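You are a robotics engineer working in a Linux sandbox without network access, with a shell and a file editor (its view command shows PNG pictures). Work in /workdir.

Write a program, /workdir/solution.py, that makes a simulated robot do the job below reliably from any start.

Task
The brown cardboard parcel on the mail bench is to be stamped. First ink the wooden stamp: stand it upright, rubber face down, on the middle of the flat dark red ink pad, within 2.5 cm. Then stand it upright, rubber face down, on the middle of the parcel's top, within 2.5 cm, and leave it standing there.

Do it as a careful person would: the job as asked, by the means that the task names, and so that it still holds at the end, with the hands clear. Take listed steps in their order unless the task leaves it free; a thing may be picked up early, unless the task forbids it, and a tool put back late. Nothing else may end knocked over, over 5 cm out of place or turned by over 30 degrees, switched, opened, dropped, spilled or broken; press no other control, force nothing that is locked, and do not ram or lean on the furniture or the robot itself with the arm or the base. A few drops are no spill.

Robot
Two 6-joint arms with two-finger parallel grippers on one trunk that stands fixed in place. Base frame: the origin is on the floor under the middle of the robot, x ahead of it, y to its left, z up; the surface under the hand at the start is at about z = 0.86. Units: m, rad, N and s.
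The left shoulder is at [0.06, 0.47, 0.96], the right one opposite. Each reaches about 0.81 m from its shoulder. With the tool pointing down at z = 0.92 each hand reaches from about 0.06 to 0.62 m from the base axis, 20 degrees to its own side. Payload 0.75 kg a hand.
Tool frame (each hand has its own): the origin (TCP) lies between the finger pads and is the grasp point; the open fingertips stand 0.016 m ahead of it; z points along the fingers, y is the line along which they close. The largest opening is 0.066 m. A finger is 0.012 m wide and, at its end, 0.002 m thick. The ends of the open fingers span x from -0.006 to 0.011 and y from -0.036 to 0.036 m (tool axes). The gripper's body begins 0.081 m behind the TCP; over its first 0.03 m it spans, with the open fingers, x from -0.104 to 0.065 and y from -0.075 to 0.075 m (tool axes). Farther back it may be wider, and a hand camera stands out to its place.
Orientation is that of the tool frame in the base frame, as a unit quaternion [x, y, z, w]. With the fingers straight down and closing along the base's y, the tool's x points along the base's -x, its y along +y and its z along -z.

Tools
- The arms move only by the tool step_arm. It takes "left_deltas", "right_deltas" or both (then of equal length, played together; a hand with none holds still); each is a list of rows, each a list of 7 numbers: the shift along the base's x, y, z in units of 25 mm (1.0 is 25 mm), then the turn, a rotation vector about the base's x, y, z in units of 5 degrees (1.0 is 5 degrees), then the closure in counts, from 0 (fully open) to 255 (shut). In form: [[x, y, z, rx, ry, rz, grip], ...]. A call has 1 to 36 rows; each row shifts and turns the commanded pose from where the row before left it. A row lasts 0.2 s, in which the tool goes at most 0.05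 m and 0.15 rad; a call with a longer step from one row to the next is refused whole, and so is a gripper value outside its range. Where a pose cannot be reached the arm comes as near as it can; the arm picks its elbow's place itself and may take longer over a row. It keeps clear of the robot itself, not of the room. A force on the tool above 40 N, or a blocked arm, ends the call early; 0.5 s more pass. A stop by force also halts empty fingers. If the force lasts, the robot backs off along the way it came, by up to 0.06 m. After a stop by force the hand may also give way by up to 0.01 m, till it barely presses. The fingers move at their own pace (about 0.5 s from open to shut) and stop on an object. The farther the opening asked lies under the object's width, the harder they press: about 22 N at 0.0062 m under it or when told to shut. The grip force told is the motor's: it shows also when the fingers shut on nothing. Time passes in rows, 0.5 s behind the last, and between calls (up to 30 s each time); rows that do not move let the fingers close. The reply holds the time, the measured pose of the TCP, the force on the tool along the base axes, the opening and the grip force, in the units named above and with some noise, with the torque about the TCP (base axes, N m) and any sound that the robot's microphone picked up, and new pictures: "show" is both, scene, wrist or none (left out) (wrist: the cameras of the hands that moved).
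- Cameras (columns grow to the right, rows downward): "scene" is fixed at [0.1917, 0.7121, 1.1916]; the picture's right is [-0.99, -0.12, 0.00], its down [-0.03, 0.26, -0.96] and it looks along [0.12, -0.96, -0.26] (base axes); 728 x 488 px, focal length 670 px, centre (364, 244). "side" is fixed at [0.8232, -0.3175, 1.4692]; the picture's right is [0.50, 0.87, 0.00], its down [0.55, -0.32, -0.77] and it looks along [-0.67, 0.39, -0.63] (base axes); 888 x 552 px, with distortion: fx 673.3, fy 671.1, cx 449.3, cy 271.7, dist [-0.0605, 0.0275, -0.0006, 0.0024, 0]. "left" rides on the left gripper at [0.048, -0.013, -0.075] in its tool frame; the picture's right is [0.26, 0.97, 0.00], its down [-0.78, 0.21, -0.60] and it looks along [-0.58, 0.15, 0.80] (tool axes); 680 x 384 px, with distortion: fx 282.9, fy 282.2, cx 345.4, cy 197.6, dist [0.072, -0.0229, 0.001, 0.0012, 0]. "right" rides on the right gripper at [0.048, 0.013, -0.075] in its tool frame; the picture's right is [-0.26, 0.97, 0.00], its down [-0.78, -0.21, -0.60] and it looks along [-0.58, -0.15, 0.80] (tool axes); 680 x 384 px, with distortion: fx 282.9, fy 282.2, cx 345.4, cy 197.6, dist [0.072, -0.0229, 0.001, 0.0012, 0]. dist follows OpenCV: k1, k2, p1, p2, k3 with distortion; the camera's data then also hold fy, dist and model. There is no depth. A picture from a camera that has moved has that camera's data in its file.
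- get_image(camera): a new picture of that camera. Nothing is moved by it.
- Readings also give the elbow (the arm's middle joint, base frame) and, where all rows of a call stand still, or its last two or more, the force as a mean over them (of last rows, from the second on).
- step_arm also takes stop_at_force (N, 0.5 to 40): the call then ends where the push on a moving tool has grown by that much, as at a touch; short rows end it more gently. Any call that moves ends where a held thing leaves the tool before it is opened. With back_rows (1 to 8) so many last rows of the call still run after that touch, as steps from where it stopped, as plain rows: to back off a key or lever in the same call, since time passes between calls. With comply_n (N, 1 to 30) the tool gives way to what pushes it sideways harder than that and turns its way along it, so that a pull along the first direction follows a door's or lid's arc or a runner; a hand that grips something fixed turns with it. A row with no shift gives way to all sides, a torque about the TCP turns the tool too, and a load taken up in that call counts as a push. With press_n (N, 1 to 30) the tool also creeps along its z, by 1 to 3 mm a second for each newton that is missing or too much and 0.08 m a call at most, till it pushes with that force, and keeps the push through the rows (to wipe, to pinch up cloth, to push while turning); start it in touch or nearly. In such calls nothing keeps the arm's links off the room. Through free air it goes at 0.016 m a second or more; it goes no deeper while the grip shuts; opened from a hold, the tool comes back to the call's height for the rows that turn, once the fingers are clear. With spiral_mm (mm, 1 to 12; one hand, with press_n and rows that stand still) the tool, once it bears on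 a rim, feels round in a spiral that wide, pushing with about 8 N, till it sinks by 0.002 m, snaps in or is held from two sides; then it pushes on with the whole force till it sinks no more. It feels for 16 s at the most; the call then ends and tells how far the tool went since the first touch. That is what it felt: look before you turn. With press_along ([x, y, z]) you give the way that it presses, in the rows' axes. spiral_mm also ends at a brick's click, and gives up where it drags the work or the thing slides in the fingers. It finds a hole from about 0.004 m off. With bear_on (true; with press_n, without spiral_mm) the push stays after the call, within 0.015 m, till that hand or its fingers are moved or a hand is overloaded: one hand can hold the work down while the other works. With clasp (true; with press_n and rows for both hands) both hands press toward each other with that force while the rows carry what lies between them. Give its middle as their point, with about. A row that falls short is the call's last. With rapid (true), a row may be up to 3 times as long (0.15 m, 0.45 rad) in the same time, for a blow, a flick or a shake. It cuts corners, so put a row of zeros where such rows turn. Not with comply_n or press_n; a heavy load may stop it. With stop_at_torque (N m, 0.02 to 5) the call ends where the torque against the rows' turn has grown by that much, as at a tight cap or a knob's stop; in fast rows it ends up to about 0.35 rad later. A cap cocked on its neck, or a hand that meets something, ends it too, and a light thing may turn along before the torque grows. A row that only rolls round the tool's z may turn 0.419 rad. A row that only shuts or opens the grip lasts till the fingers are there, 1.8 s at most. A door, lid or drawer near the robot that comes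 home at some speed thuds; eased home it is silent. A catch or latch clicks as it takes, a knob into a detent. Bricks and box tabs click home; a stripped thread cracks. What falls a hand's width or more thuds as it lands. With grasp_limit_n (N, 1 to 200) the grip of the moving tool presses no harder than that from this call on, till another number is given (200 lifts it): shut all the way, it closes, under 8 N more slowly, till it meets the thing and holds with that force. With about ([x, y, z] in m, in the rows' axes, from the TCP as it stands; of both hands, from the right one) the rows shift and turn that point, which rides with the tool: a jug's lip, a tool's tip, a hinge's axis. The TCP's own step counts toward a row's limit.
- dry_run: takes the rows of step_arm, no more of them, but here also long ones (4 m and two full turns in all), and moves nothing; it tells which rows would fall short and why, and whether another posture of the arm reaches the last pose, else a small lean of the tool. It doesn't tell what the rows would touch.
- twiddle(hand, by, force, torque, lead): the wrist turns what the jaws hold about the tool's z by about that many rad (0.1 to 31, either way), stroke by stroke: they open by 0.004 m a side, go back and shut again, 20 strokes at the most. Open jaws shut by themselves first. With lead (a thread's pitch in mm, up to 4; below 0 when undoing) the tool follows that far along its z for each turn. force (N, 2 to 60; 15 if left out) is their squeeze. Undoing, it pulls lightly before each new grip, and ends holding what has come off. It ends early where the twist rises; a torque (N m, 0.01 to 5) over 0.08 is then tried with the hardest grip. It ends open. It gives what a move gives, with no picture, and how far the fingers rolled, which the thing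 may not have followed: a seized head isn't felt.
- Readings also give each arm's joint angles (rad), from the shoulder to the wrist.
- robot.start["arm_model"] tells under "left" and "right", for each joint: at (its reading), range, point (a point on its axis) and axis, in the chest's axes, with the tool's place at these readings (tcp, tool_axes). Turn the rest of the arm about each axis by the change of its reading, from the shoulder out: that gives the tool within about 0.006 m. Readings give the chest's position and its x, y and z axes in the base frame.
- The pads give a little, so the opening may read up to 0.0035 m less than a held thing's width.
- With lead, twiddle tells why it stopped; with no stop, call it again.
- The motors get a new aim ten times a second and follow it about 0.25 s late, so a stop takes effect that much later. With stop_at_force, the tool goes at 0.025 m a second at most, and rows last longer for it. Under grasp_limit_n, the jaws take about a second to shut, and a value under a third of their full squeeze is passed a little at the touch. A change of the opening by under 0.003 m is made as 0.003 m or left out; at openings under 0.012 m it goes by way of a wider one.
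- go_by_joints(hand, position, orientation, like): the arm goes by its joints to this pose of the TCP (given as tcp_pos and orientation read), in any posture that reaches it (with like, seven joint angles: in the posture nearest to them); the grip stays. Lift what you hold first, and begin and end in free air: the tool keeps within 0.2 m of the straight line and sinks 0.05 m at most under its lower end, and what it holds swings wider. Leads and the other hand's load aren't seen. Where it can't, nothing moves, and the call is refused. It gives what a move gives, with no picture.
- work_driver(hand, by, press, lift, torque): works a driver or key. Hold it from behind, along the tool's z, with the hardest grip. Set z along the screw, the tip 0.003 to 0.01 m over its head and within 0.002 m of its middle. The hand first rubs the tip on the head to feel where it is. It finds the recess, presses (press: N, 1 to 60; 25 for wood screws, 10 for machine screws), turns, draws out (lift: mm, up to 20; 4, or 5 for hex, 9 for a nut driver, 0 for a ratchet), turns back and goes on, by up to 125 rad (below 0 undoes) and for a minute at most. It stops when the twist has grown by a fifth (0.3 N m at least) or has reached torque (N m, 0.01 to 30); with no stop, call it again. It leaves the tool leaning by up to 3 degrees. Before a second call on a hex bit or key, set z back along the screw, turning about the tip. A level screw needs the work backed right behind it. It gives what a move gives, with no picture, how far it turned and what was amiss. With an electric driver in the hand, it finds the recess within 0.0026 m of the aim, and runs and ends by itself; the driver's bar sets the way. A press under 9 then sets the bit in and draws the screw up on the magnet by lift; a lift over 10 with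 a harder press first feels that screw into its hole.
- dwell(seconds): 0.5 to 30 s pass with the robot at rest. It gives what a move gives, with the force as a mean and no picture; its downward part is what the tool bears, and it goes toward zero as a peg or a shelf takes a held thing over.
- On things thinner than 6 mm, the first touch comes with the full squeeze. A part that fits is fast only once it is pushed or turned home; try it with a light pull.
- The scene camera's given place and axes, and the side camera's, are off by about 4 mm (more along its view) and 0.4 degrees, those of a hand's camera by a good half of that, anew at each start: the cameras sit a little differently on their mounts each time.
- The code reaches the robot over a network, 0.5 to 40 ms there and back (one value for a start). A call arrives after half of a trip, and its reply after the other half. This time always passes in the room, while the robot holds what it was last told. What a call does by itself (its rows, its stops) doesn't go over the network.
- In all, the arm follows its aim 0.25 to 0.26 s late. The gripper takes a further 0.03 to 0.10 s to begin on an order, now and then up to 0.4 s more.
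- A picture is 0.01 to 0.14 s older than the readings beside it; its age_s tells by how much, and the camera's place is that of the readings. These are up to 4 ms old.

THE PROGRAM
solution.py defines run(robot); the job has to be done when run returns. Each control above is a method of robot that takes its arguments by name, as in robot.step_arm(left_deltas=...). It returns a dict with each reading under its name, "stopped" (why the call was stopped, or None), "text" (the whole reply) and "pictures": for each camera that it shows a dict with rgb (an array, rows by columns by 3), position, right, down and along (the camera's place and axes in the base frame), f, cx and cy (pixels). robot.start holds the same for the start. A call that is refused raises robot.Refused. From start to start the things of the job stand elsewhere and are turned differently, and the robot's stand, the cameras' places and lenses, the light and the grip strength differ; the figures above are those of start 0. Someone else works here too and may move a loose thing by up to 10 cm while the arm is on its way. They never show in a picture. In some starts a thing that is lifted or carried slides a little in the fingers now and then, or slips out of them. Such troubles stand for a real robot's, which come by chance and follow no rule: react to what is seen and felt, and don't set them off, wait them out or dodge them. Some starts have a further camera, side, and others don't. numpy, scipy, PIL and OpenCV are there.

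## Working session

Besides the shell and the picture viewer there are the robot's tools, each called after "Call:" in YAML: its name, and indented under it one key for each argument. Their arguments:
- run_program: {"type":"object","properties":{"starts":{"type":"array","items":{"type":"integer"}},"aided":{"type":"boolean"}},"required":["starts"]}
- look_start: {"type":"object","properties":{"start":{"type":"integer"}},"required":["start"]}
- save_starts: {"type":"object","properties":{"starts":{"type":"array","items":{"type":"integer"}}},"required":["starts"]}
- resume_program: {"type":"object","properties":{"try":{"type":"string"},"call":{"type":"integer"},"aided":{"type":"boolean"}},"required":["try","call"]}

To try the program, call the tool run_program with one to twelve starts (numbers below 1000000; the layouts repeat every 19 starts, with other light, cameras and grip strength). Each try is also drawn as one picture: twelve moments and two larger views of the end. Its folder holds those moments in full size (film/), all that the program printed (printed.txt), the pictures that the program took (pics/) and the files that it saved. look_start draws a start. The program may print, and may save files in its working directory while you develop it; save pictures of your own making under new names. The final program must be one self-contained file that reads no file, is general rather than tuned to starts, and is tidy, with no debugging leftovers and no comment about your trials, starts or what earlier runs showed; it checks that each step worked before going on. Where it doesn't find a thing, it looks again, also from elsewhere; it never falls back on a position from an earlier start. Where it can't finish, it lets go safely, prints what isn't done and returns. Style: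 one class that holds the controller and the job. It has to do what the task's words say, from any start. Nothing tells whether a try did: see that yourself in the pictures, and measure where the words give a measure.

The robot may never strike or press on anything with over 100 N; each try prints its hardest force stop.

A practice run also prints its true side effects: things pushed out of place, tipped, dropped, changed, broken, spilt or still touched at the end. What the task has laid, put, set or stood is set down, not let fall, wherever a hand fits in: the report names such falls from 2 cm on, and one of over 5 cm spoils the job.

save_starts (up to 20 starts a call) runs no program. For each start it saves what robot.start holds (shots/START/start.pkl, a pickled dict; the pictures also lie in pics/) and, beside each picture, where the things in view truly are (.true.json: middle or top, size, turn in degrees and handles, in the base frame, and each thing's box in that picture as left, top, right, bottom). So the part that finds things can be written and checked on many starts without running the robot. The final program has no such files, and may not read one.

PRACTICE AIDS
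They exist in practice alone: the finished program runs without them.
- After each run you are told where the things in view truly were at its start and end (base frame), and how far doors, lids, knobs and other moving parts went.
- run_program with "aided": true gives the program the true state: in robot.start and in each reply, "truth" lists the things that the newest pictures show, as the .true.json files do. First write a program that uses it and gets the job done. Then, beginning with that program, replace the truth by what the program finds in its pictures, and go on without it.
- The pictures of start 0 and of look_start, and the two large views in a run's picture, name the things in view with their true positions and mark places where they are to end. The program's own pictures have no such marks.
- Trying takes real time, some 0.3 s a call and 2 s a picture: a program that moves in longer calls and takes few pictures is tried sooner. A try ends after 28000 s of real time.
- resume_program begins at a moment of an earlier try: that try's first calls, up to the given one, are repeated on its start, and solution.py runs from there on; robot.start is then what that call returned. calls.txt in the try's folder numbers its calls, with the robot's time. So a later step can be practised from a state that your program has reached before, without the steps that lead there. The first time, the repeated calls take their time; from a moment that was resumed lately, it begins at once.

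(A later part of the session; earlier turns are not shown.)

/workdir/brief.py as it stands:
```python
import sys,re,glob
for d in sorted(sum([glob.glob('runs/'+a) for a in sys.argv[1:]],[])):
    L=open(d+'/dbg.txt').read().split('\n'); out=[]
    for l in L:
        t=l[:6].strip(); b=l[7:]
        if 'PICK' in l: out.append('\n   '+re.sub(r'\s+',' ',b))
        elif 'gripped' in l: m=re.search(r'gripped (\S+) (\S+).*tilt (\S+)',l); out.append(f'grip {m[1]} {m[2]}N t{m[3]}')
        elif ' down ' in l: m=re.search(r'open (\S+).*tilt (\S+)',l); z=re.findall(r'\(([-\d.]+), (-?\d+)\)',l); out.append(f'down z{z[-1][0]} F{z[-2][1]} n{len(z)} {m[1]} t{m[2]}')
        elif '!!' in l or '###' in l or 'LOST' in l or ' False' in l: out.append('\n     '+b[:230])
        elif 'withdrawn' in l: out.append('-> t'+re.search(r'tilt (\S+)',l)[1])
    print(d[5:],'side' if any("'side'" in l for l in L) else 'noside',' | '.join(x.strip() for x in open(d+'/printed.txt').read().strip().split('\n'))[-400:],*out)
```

Call:
run_program:
  starts: [4,5,56,60,66]
  aided: true

```text
start 4: the program ran to its end; ended at 271 s after 198 calls; force stops 0; side effects: none; picture: runs/018_start4/film.png
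truly, at the start (base frame, m): paid stamp middle [0.324, 0.175, 0.896], turned -90.0 degrees; ink pad middle [0.367, 0.272, 0.866], turned -8.0 degrees; parcel middle [0.423, 0.011, 0.895], turned -17.0 degrees; plastic card middle [0.515, 0.26, 0.861], turned -90.0 degrees; nickel coin middle [0.509, 0.37, 0.861], turned 123.0 degrees; dime coin middle [0.51, 0.426, 0.861], turned 68.0 degrees; quarter coin middle [0.512, 0.459, 0.861], turned -90.0 degrees; plastic card middle [0.59, 0.26, 0.861], turned -91.0 degrees; stationery drawer middle [0.386, 0.195, 0.735], slid to 0.0 (shut 0.0, open 0.336); dog tracker middle [0.58, 0.16, 0.87], turned -10.0 degrees; quarter coin middle [0.515, 0.507, 0.861], turned 67.0 degrees; penny coin middle [0.577, 0.426, 0.861], turned 119.0 degrees; quarter coin middle [0.574, 0.464, 0.861], turned 1.0 degrees; gadget drawer middle [0.386, -0.215, 0.735], slid to 0.0 (shut 0.0, open 0.336); colored pencil middle [0.52, -0.3, 0.864], turned -90.0 degrees; phone middle [0.63, 0.07, 0.865], turned -82.0 degrees
truly, at the end (base frame, m): paid stamp middle [0.422, 0.013, 0.966], turned -105.0 degrees; ink pad middle [0.368, 0.272, 0.866], turned -8.0 degrees; parcel middle [0.423, 0.01, 0.895], turned -17.0 degrees; pencil sharpener crank middle [0.57, -0.41, 0.952], turned to 0.0 degrees (shut 0.0, open 360.0); nickel coin middle [0.509, 0.37, 0.861], turned 123.0 degrees; dime coin middle [0.51, 0.426, 0.861], turned 68.0 degrees; colored pencil middle [0.52, -0.3, 0.864], turned -90.0 degrees; quarter coin middle [0.512, 0.459, 0.861], turned -90.0 degrees; plastic card middle [0.515, 0.26, 0.861], turned -90.0 degrees; quarter coin middle [0.515, 0.507, 0.861], turned 67.0 degrees; colored pencil middle [0.56, -0.3, 0.864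], turned -90.0 degrees; penny coin middle [0.577, 0.426, 0.861], turned 119.0 degrees; quarter coin middle [0.574, 0.464, 0.861], turned 1.0 degrees; gadget drawer middle [0.386, -0.215, 0.735], slid to 0.0 (shut 0.0, open 0.336); plastic card middle [0.59, 0.26, 0.861], turned -91.0 degrees; penny coin middle [0.577, 0.508, 0.861], turned 45.0 degrees
truly, parts that move: stationery drawer slides from 0 (shut) to 336 (open) mm: 0 at the start, 0 to 0 on the way, 0 at the end; gadget drawer slides from 0 (shut) to 336 (open) mm: 0 at the start, 0 to 0 on the way, 0 at the end; pencil sharpener crank turns from 0 (shut) to 360 (open) degrees: 0 at the start, 0 to 0 on the way, 0 at the end; weather radio crank turns from 0 (shut) to 360 (open) degrees: 0 at the start, 0 to 0 on the way, 0 at the end; weather radio switch slides from 0 (shut) to 32 (open) mm: 0 at the start, 0 to 0 on the way, 0 at the end
pad true offset [0, 4] t 63.8
Setback: the stamp slipped out of the fingers
pad true offset [-1, 4] t 187.9
parcel true offset [-1, 3] t 255.6
Done: the inked stamp stands on the middle of the parcel.

start 5: the program ran to its end; ended at 382 s after 259 calls; force stops 0; side effects: none; picture: runs/018_start5/film.png
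truly, at the start (base frame, m): paid stamp middle [0.495, -0.018, 0.896], turned -90.0 degrees; ink pad middle [0.331, 0.135, 0.866], turned -53.0 degrees; parcel middle [0.454, -0.183, 0.895], turned -109.0 degrees; colored pencil middle [0.57, -0.3, 0.864], turned -90.0 degrees; gadget drawer middle [0.436, -0.215, 0.735], slid to 0.0 (shut 0.0, open 0.336); colored pencil middle [0.61, -0.3, 0.864], turned -90.0 degrees; plastic card middle [0.565, 0.26, 0.861], turned -90.0 degrees; pencil sharpener crank middle [0.62, -0.41, 0.952], turned to 0.0 degrees (shut 0.0, open 360.0); stationery drawer middle [0.436, 0.195, 0.735], slid to 0.0 (shut 0.0, open 0.336); letter middle [0.68, -0.13, 0.861], turned -88.0 degrees; dog tracker middle [0.63, 0.16, 0.87], turned -10.0 degrees
truly, at the end (base frame, m): paid stamp middle [0.455, -0.184, 0.966], turned 114.0 degrees; ink pad middle [0.332, 0.134, 0.866], turned -53.0 degrees; parcel middle [0.454, -0.183, 0.895], turned -109.0 degrees; nickel coin middle [0.559, 0.37, 0.861], turned 123.0 degrees; dime coin middle [0.56, 0.426, 0.861], turned 68.0 degrees; quarter coin middle [0.562, 0.459, 0.861], turned -90.0 degrees; pencil sharpener crank middle [0.62, -0.41, 0.952], turned to 0.0 degrees (shut 0.0, open 360.0); plastic card middle [0.565, 0.26, 0.861], turned -90.0 degrees; colored pencil middle [0.57, -0.3, 0.864], turned -90.0 degrees; quarter coin middle [0.565, 0.507, 0.861], turned 67.0 degrees; colored pencil middle [0.61, -0.3, 0.864], turned -90.0 degrees
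truly, parts that move: gadget drawer slides from 0 (shut) to 336 (open) mm: 0 at the start, 0 to 0 on the way, 0 at the end; pencil sharpener crank turns from 0 (shut) to 360 (open) degrees: 0 at the start, 0 to 0 on the way, 0 at the end; stationery drawer slides from 0 (shut) to 336 (open) mm: 0 at the start, 0 to 0 on the way, 0 at the end; weather radio crank turns from 0 (shut) to 360 (open) degrees: 0 at the start, 0 to 0 on the way, 0 at the end; weather radio switch slides from 0 (shut) to 32 (open) mm: 0 at the start, 0 to 0 on the way, 0 at the end
pad true offset [0, -3] t 81.8
Setback: the stamp slipped out of the fingers
pad true offset [3, -4] t 285.9
parcel true offset [1, -1] t 362.7
Done: the inked stamp stands on the middle of the parcel.

start 56: the program ran to its end; ended at 364 s after 223 calls; force stops 0; side effects: none; picture: runs/018_start56/film.png
truly, at the start (base frame, m): paid stamp middle [0.366, -0.011, 0.896], turned -90.0 degrees; ink pad middle [0.417, 0.267, 0.866], turned -47.0 degrees; parcel middle [0.399, -0.189, 0.895], turned -123.0 degrees; colored pencil middle [0.52, -0.25, 0.864], turned -90.0 degrees; plastic card middle [0.515, 0.31, 0.861], turned -90.0 degrees; dog tracker middle [0.58, 0.21, 0.87], turned -10.0 degrees; colored pencil middle [0.56, -0.25, 0.864], turned -90.0 degrees; pencil sharpener crank middle [0.57, -0.36, 0.952], turned to 0.0 degrees (shut 0.0, open 360.0); plastic card middle [0.59, 0.31, 0.861], turned -91.0 degrees; nickel coin middle [0.509, 0.42, 0.861], turned 123.0 degrees; phone middle [0.63, 0.12, 0.865], turned -82.0 degrees; letter middle [0.63, -0.08, 0.861], turned -88.0 degrees; dime coin middle [0.51, 0.476, 0.861], turned 68.0 degrees
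truly, at the end (base frame, m): paid stamp middle [0.405, -0.196, 0.966], turned 157.0 degrees; ink pad middle [0.417, 0.267, 0.866], turned -47.0 degrees; parcel middle [0.405, -0.194, 0.895], turned -126.0 degrees; pencil sharpener crank middle [0.57, -0.36, 0.952], turned to 0.0 degrees (shut 0.0, open 360.0); nickel coin middle [0.509, 0.42, 0.861], turned 123.0 degrees; plastic card middle [0.515, 0.31, 0.861], turned -90.0 degrees; dime coin middle [0.51, 0.476, 0.861], turned 68.0 degrees; quarter coin middle [0.512, 0.509, 0.861], turned -90.0 degrees; colored pencil middle [0.52, -0.25, 0.864], turned -90.0 degrees; quarter coin middle [0.516, 0.556, 0.861], turned 67.0 degrees; colored pencil middle [0.56, -0.25, 0.864], turned -90.0 degrees; penny coin middle [0.577, 0.476, 0.861], turned 119.0 degrees; plastic card middle [0.59, 0.31, 0.861], turned -91.0 degrees; quarter coin middle [0.574, 0.514, 0.861], turned 1.0 degrees; dog tracker middle [0.58, 0.21, 0.87], turned -10.0 degrees
truly, parts that move: pencil sharpener crank turns from 0 (shut) to 360 (open) degrees: 0 at the start, 0 to 0 on the way, 0 at the end; weather radio crank turns from 0 (shut) to 360 (open) degrees: 0 at the start, 0 to 0 on the way, 0 at the end; gadget drawer slides from 0 (shut) to 336 (open) mm: 0 at the start, 0 to 0 on the way, 0 at the end; stationery drawer slides from 0 (shut) to 336 (open) mm: 0 at the start, 0 to 0 on the way, 0 at the end; weather radio switch slides from 0 (shut) to 32 (open) mm: 0 at the start, 0 to 0 on the way, 0 at the end
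Setback: the stamp slipped out of the fingers
Setback: the right arm was stopped in row 11 (right hand): the held thing left the tool; the commanded pose is now the measured one
pad true offset [3, 0] t 275.6
parcel true offset [0, -2] t 344.9
Done: the inked stamp stands on the middle of the parcel.

start 60: the program ran to its end; ended at 590 s after 331 calls; force stops 3, the hardest at 40 N; side effects: return parcel was pushed out of place; picture: runs/018_start60/film.png
truly, at the start (base frame, m): paid stamp middle [0.479, -0.062, 0.896], turned -90.0 degrees; ink pad middle [0.364, 0.151, 0.866], turned 135.0 degrees; parcel middle [0.395, -0.243, 0.895], turned -106.0 degrees; plastic card middle [0.515, 0.16, 0.861], turned -90.0 degrees; dog tracker middle [0.58, 0.06, 0.87], turned -10.0 degrees; nickel coin middle [0.509, 0.27, 0.861], turned 123.0 degrees; colored pencil middle [0.52, -0.4, 0.864], turned -90.0 degrees; plastic card middle [0.59, 0.16, 0.861], turned -91.0 degrees; letter middle [0.63, -0.23, 0.861], turned -88.0 degrees; colored pencil middle [0.56, -0.4, 0.864], turned -90.0 degrees; dime coin middle [0.51, 0.326, 0.861], turned 68.0 degrees; phone middle [0.63, -0.03, 0.865], turned -82.0 degrees; quarter coin middle [0.512, 0.359, 0.861], turned -90.0 degrees; pencil sharpener crank middle [0.57, -0.51, 0.952], turned to 0.0 degrees (shut 0.0, open 360.0); penny coin middle [0.577, 0.326, 0.861], turned 119.0 degrees
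truly, at the end (base frame, m): paid stamp middle [0.446, -0.204, 0.966], turned 45.0 degrees; ink pad middle [0.364, 0.151, 0.866], turned 135.0 degrees; parcel middle [0.446, -0.205, 0.895], turned -119.0 degrees; quarter coin middle [0.512, 0.359, 0.861], turned -90.0 degrees; dime coin middle [0.51, 0.326, 0.861], turned 68.0 degrees; quarter coin middle [0.516, 0.406, 0.861], turned 67.0 degrees; colored pencil middle [0.52, -0.4, 0.864], turned -90.0 degrees; nickel coin middle [0.509, 0.27, 0.861], turned 123.0 degrees; pencil sharpener crank middle [0.57, -0.51, 0.952], turned to 0.0 degrees (shut 0.0, open 360.0); alkaline battery middle [0.527, 0.524, 0.867], turned -101.0 degrees; colored pencil middle [0.56, -0.4, 0.864], turned -90.0 degrees; quarter coin middle [0.574, 0.364, 0.861], turned 1.0 degrees; penny coin middle [0.577, 0.408, 0.861], turned 45.0 degrees; penny coin middle [0.577, 0.326, 0.861], turned 119.0 degrees; plastic card middle [0.515, 0.16, 0.861], turned -90.0 degrees; alkaline battery middle [0.515, 0.609, 0.867], turned -90.0 degrees
truly, parts that move: pencil sharpener crank turns from 0 (shut) to 360 (open) degrees: 0 at the start, 0 to 0 on the way, 0 at the end; label drawer slides from 0 (shut) to 336 (open) mm: 0 at the start, 0 to 0 on the way, 0 at the end; weather radio crank turns from 0 (shut) to 360 (open) degrees: 0 at the start, 0 to 0 on the way, 0 at the end; weather radio switch slides from 0 (shut) to 32 (open) mm: 0 at the start, 0 to 0 on the way, 0 at the end; stationery drawer slides from 0 (shut) to 336 (open) mm: 0 at the start, 0 to 0 on the way, 0 at the end; gadget drawer slides from 0 (shut) to 336 (open) mm: 0 at the start, 0 to 0 on the way, 0 at the end; coin counter clear button slides from 0 (shut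) to 2 (open) mm: -0 at the start, -0 to -0 on the way, -0 at the end; left key safe wheel turns from 0 (shut) to 324 (open) degrees: 0 at the start, 0 to 0 on the way, 0 at the end
pad true offset [2, -1] t 71.7
Setback: the stamp slipped out of the fingers
Setback: the right arm was stopped in row 5 (right hand): the force on the tool passed its limit at 40 N (the readings are from after the stop); the commanded pose is now the measured one
Setback: the right arm was stopped in row 7 (right hand): the force on the tool passed its limit at 40 N (the readings are from after the stop); the commanded pose is now the measured one
Setback: the right arm was stopped in row 7 (right hand): the force on the tool passed its limit at 40 N (the readings are from after the stop); the commanded pose is now the measured one
pad true offset [1, 0] t 507.4
parcel true offset [0, 1] t 577.5
Done: the inked stamp stands on the middle of the parcel.

start 66: the program ran to its end; ended at 310 s after 191 calls; force stops 1, the hardest at 40 N; side effects: none; picture: runs/018_start66/film.png
truly, at the start (base frame, m): paid stamp middle [0.495, 0.007, 0.896], turned -90.0 degrees; ink pad middle [0.301, 0.187, 0.866], turned -158.0 degrees; parcel middle [0.398, -0.136, 0.895], turned -172.0 degrees; plastic card middle [0.515, 0.26, 0.861], turned -90.0 degrees; dog tracker middle [0.58, 0.16, 0.87], turned -10.0 degrees; nickel coin middle [0.509, 0.37, 0.861], turned 123.0 degrees; stationery drawer middle [0.386, 0.195, 0.735], slid to 0.0 (shut 0.0, open 0.336); plastic card middle [0.59, 0.26, 0.861], turned -91.0 degrees; phone middle [0.63, 0.07, 0.865], turned -82.0 degrees; colored pencil middle [0.52, -0.3, 0.864], turned -90.0 degrees; quarter coin middle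 [0.512, 0.459, 0.861], turned -90.0 degrees; colored pencil middle [0.56, -0.3, 0.864], turned -90.0 degrees; letter middle [0.63, -0.13, 0.861], turned -88.0 degrees; quarter coin middle [0.516, 0.506, 0.861], turned 67.0 degrees; quarter coin middle [0.574, 0.464, 0.861], turned 1.0 degrees
truly, at the end (base frame, m): paid stamp middle [0.395, -0.154, 0.966], turned 52.0 degrees; ink pad middle [0.301, 0.187, 0.866], turned -158.0 degrees; parcel middle [0.395, -0.154, 0.895], turned -180.0 degrees; nickel coin middle [0.509, 0.37, 0.861], turned 123.0 degrees; pencil sharpener crank middle [0.57, -0.41, 0.952], turned to 0.0 degrees (shut 0.0, open 360.0); quarter coin middle [0.512, 0.459, 0.861], turned -90.0 degrees; colored pencil middle [0.52, -0.3, 0.864], turned -90.0 degrees; plastic card middle [0.515, 0.26, 0.861], turned -90.0 degrees; quarter coin middle [0.516, 0.506, 0.861], turned 67.0 degrees; colored pencil middle [0.56, -0.3, 0.864], turned -90.0 degrees; quarter coin middle [0.574, 0.464, 0.861], turned 1.0 degrees; plastic card middle [0.59, 0.26, 0.861], turned -91.0 degrees; gadget drawer middle [0.386, -0.215, 0.735], slid to 0.0 (shut 0.0, open 0.336); stationery drawer middle [0.386, 0.195, 0.735], slid to 0.0 (shut 0.0, open 0.336); alkaline battery middle [0.527, 0.624, 0.867], turned -101.0 degrees
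truly, parts that move: stationery drawer slides from 0 (shut) to 336 (open) mm: 0 at the start, 0 to 0 on the way, 0 at the end; pencil sharpener crank turns from 0 (shut) to 360 (open) degrees: 0 at the start, 0 to 0 on the way, 0 at the end; weather radio crank turns from 0 (shut) to 360 (open) degrees: 0 at the start, 0 to 0 on the way, 0 at the end; weather radio switch slides from 0 (shut) to 32 (open) mm: 0 at the start, 0 to 0 on the way, 0 at the end; gadget drawer slides from 0 (shut) to 336 (open) mm: 0 at the start, 0 to 0 on the way, 0 at the end
Setback: the stamp slipped out of the fingers
pad true offset [4, 2] t 225.6
parcel true offset [0, 0] t 295.1
Done: the inked stamp stands on the middle of the parcel.
```

```bash
cd /workdir && grep -v "locate pa" runs/018_start60/dbg.txt | cut -c1-200 | awk '/TESTDROP/{f=1} f' | grep -v -e SURVEY -e "bring" | head -52; python brief.py '018_start66' '018_start56' | grep -v locate | cut -c1-200 | head -30
```

```text
 112.5 #75 ### TESTDROP stamp [340, -147, 876] tilt 108 yaw 94.0
 117.3 #79 RECOVER stamp [340, -147, 876] tilt 108 yaw 94.0
 123.6 #82   withdrawn stamp [340, -147, 876] tilt 108 yaw 94.0
 136.6 #90   locate stamp True [351, -171, 874] err [11, -24, -2] ev 0.38 [('left', 0.5), ('right', 0.69)] None False
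 136.6 #90 ### STANDUP axis [ 0.16 -0.92 -0.36] stamp [340, -147, 876] tilt 108 yaw 94.0
 147.4 #93   locate stamp True [346, -166, 874] err [6, -19, -2] ev 0.38 [('right', 0.74)] None False
 147.4 #93 PICK right [-130.    0.  -16.]
 158.5 #96   knob right tool [-22.9  -0.6  93.6] moved [-5, -6, -6] vs true [1, -25, -8] lag [-2, -2, -13] sc 0.73
 164.0 #102   knob right tool [-23.3  -1.1  70.4] moved [0, 1, 2] vs true [1, -24, -6] lag [0, 0, 1] sc 0.78
 164.0 #103 ### MOVED parcel [0.395, -0.243, 0.895] [0.397, -0.234, 0.91] -106.0 -106.0
 166.7 #105   knob right tool [-37.1  -7.6  65. ] moved [1, -1, -2] vs true [2, -25, -7] lag [5, 3, 21] sc 0.77
 166.7 #106 ### MOVED parcel [0.397, -0.236, 0.908] [0.399, -0.227, 0.919] -106.0 -106.0
 168.7 #106 !! ['stopped in row 5 (right hand): the force on the tool passed its limit at 40 N (the readings are from after the stop); the commanded pose is now the measured one']
 168.7 #106 RECOVER stamp [340, -147, 876] tilt 108 yaw 94.0
 168.7 #107 ### MOVED parcel [0.399, -0.227, 0.919] [0.393, -0.236, 0.895] -106.0 -108.0
 171.8 #107   withdrawn stamp [340, -147, 876] tilt 108 yaw 94.0
 189.7 #116   locate stamp False
 202.2 #120   locate stamp False
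 216.4 #124   locate stamp True [336, -170, 874] err [-4, -23, -2] ev 0.49 [('right', 0.58), ('left', 0.4), ('right', 0.61)] None False
 216.4 #124 ### STANDUP axis [ 0.07 -0.98 -0.21] stamp [340, -147, 876] tilt 108 yaw 94.0
 231.2 #127   locate stamp True [344, -167, 874] err [4, -20, -2] ev 0.36 [('right', 0.72)] None False
 231.2 #127 PICK right [-134.   11.  -16.]
 242.9 #130   knob right tool [-23.6   0.3  91.1] moved [-1, -3, -3] vs true [2, -24, -5] lag [0, 0, -9] sc 0.78
 244.6 #132   knob right tool [-21.5  -0.   68.6] moved [-1, 1, 1] vs true [2, -23, -4] lag [-1, 0, -7] sc 0.78
 244.6 #133 ### MOVED parcel [0.393, -0.236, 0.895] [0.396, -0.231, 0.894] -108.0 -110.0
 247.4 #135   knob right tool [-29.9 -11.1  61. ] moved [0, -1, -2] vs true [2, -24, -7] lag [3, -1, 7] sc 0.74
 247.4 #136 ### MOVED parcel [0.396, -0.231, 0.894] [0.403, -0.216, 0.895] -110.0 -114.0
 249.6 #136 !! ['stopped in row 7 (right hand): the force on the tool passed its limit at 40 N (the readings are from after the stop); the commanded pose is now the measured one']
 249.6 #136 RECOVER stamp [340, -147, 876] tilt 108 yaw 94.0
 252.8 #137   withdrawn stamp [340, -147, 876] tilt 108 yaw 94.0
 270.9 #146   locate stamp False
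 284.1 #150   locate stamp False
 298.4 #154   locate stamp True [344, -168, 874] err [4, -21, -2] ev 0.47 [('right', 0.56), ('left', 0.45), ('right', 0.61)] None False
 298.4 #154 ### STANDUP axis [ 0.14 -0.91 -0.38] stamp [340, -147, 876] tilt 108 yaw 94.0
 313.9 #157   locate stamp True [346, -165, 874] err [6, -18, -2] ev 0.35 [('right', 0.71)] None False
 313.9 #157 PICK right [-131.   11.  -16.]
 325.7 #160   knob right tool [-24.4  -2.7  96.3] moved [-4, -7, -6] vs true [3, -25, -8] lag [0, -1, -10] sc 0.76
 328.6 #163   knob right tool [-17.2  -0.7  62.1] moved [-1, 3, 9] vs true [1, -21, 1] lag [-1, -1, -4] sc 0.76
 328.6 #164 ### MOVED parcel [0.403, -0.217, 0.895] [0.405, -0.211, 0.894] -114.0 -115.0
 331.2 #166   knob right tool [-30.2  -8.7  62.1] moved [1, -3, -8] vs true [2, -24, -7] lag [2, -4, 5] sc 0.75
 331.2 #167 ### MOVED parcel [0.405, -0.21, 0.894] [0.416, -0.195, 0.895] -115.0 -117.0
 333.7 #167 !! ['stopped in row 7 (right hand): the force on the tool passed its limit at 40 N (the readings are from after the stop); the commanded pose is now the measured one']
 333.7 #167 RECOVER stamp [340, -147, 876] tilt 108 yaw 94.0
 336.8 #168   withdrawn stamp [340, -147, 876] tilt 108 yaw 94.0
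 355.1 #177   locate stamp True [344, -160, 874] err [4, -13, -2] ev 0.25 [('right', 0.61)] None False
 355.1 #177 ### STANDUP axis [ 0.14 -0.91 -0.39] stamp [340, -147, 876] tilt 108 yaw 94.0
 369.3 #180   locate stamp True [346, -166, 874] err [6, -19, -2] ev 0.38 [('right', 0.75)] None False
 369.3 #180 PICK right [-131.   11.  -16.]
 381.4 #183   knob right tool [-25.9  -2.6  94.4] moved [-3, -6, -5] vs true [2, -25, -7] lag [0, 2, -11] sc 0.77
 383.4 #185   knob right tool [-19.8  -0.2  68. ] moved [-1, 1, 1] vs true [1, -23, -6] lag [-1, 1, -9] sc 0.78
 387.3 #189   knob right tool [-31.   -5.1  47.1] moved [1, 0, 0] vs true [2, -24, -6] lag [0, 7, 8] sc 0.78
 387.3 #190 ### MOVED parcel [0.419, -0.194, 0.895] [0.445, -0.204, 0.895] -117.0 -119.0
018_start56 side Setback: the stamp slipped out of the fingers | Setback: the right arm was stopped in row 11 (right hand): the held thing left the tool; the commanded pose is now the measured one | p
     #0 ### MODE 2 
   #2 PICK left [0. 0. 8.] grip 0.0251 32.8N t1 
     #25 ### TESTDROP stamp [436, -24, 876] tilt 108 yaw 103.0 -> t108 
     #38 ### STANDUP axis [ 0.4  -0.77 -0.5 ] stamp [436, -24, 876] tilt 108 yaw 103.0 
   #41 PICK right [-125. 0. -16.] grip 0.0154 33.4N t109 
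     #65 !! ['stopped in row 11 (right hand): the held thing left the tool; the commanded pose is now the measured one'] -> t91 
     #78 ### STANDUP axis [ 0.96 -0.24 -0.13] stamp [361, -61, 876] tilt 91 yaw 67.0 
   #81 PICK right [-69. 0. -20.] grip 0.0141 32.6N t91 down z11.2 F16 n12 0.0137 t13 
     #112 !! ["right hand out of reach, approached as far as the arm can: row 1 (row 1: the arm can't take that pose from this posture; short by 0.0 m and 0.052 rad)"] -> t0 
   #119 PICK left [0. 0. 8.] grip 0.0251 33.1N t1 down z0.1 F12 n9 0.0251 t1 -> t0 
   #167 PICK left [ 0. 0. 70.] grip 0.0258 32.8N t0 down z-1.9 F10 n14 0.0255 t0 -> t0
018_start66 noside Setback: the stamp slipped out of the fingers | pad true offset [4, 2] t 225.6 | parcel true offset [0, 0] t 295.1 | Done: the inked stamp stands on the middle of the parcel. 
     #0 ### MODE 2 
   #2 PICK left [ 0. 0. 28.] grip 0.0245 24.8N t0 
     #25 ### TESTDROP stamp [393, -43, 876] tilt 108 yaw 81.0 -> t108 
     #37 ### STANDUP axis [-0.18 -0.93 -0.33] stamp [393, -43, 876] tilt 108 yaw 81.0 
   #43 PICK right [-152. 0. -16.] 
     #54 ### MOVED parcel [0.398, -0.136, 0.895] [0.395, -0.153, 0.895] -172.0 -179.0 grip 0.0126 25.1N t108 down z2.7 F10 n13 0.0123 t29 -> t0 
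   #86 PICK left [0. 0. 8.] grip 0.0245 25.3N t0 down z3.4 F12 n9 0.0245 t0 -> t0 
   #135 PICK right [ 0. 0. 46.] grip 0.0248 25.3N t1 
     #153 !! ['stopped in row 4 (right hand): the force on the tool passed its limit at 40 N (the readings are from after the stop); the commanded pose is now the measured one'] down z-1.5 F13 n16 0.0
```

```bash
cd /workdir && cp core.py core_v6.py && cp core.py solution.py && grep -c "" solution.py && grep -n "truth\|open(" solution.py
```

```text
821
623:        The goal is in terms of this arm's readings, which are some way off the truth.
```

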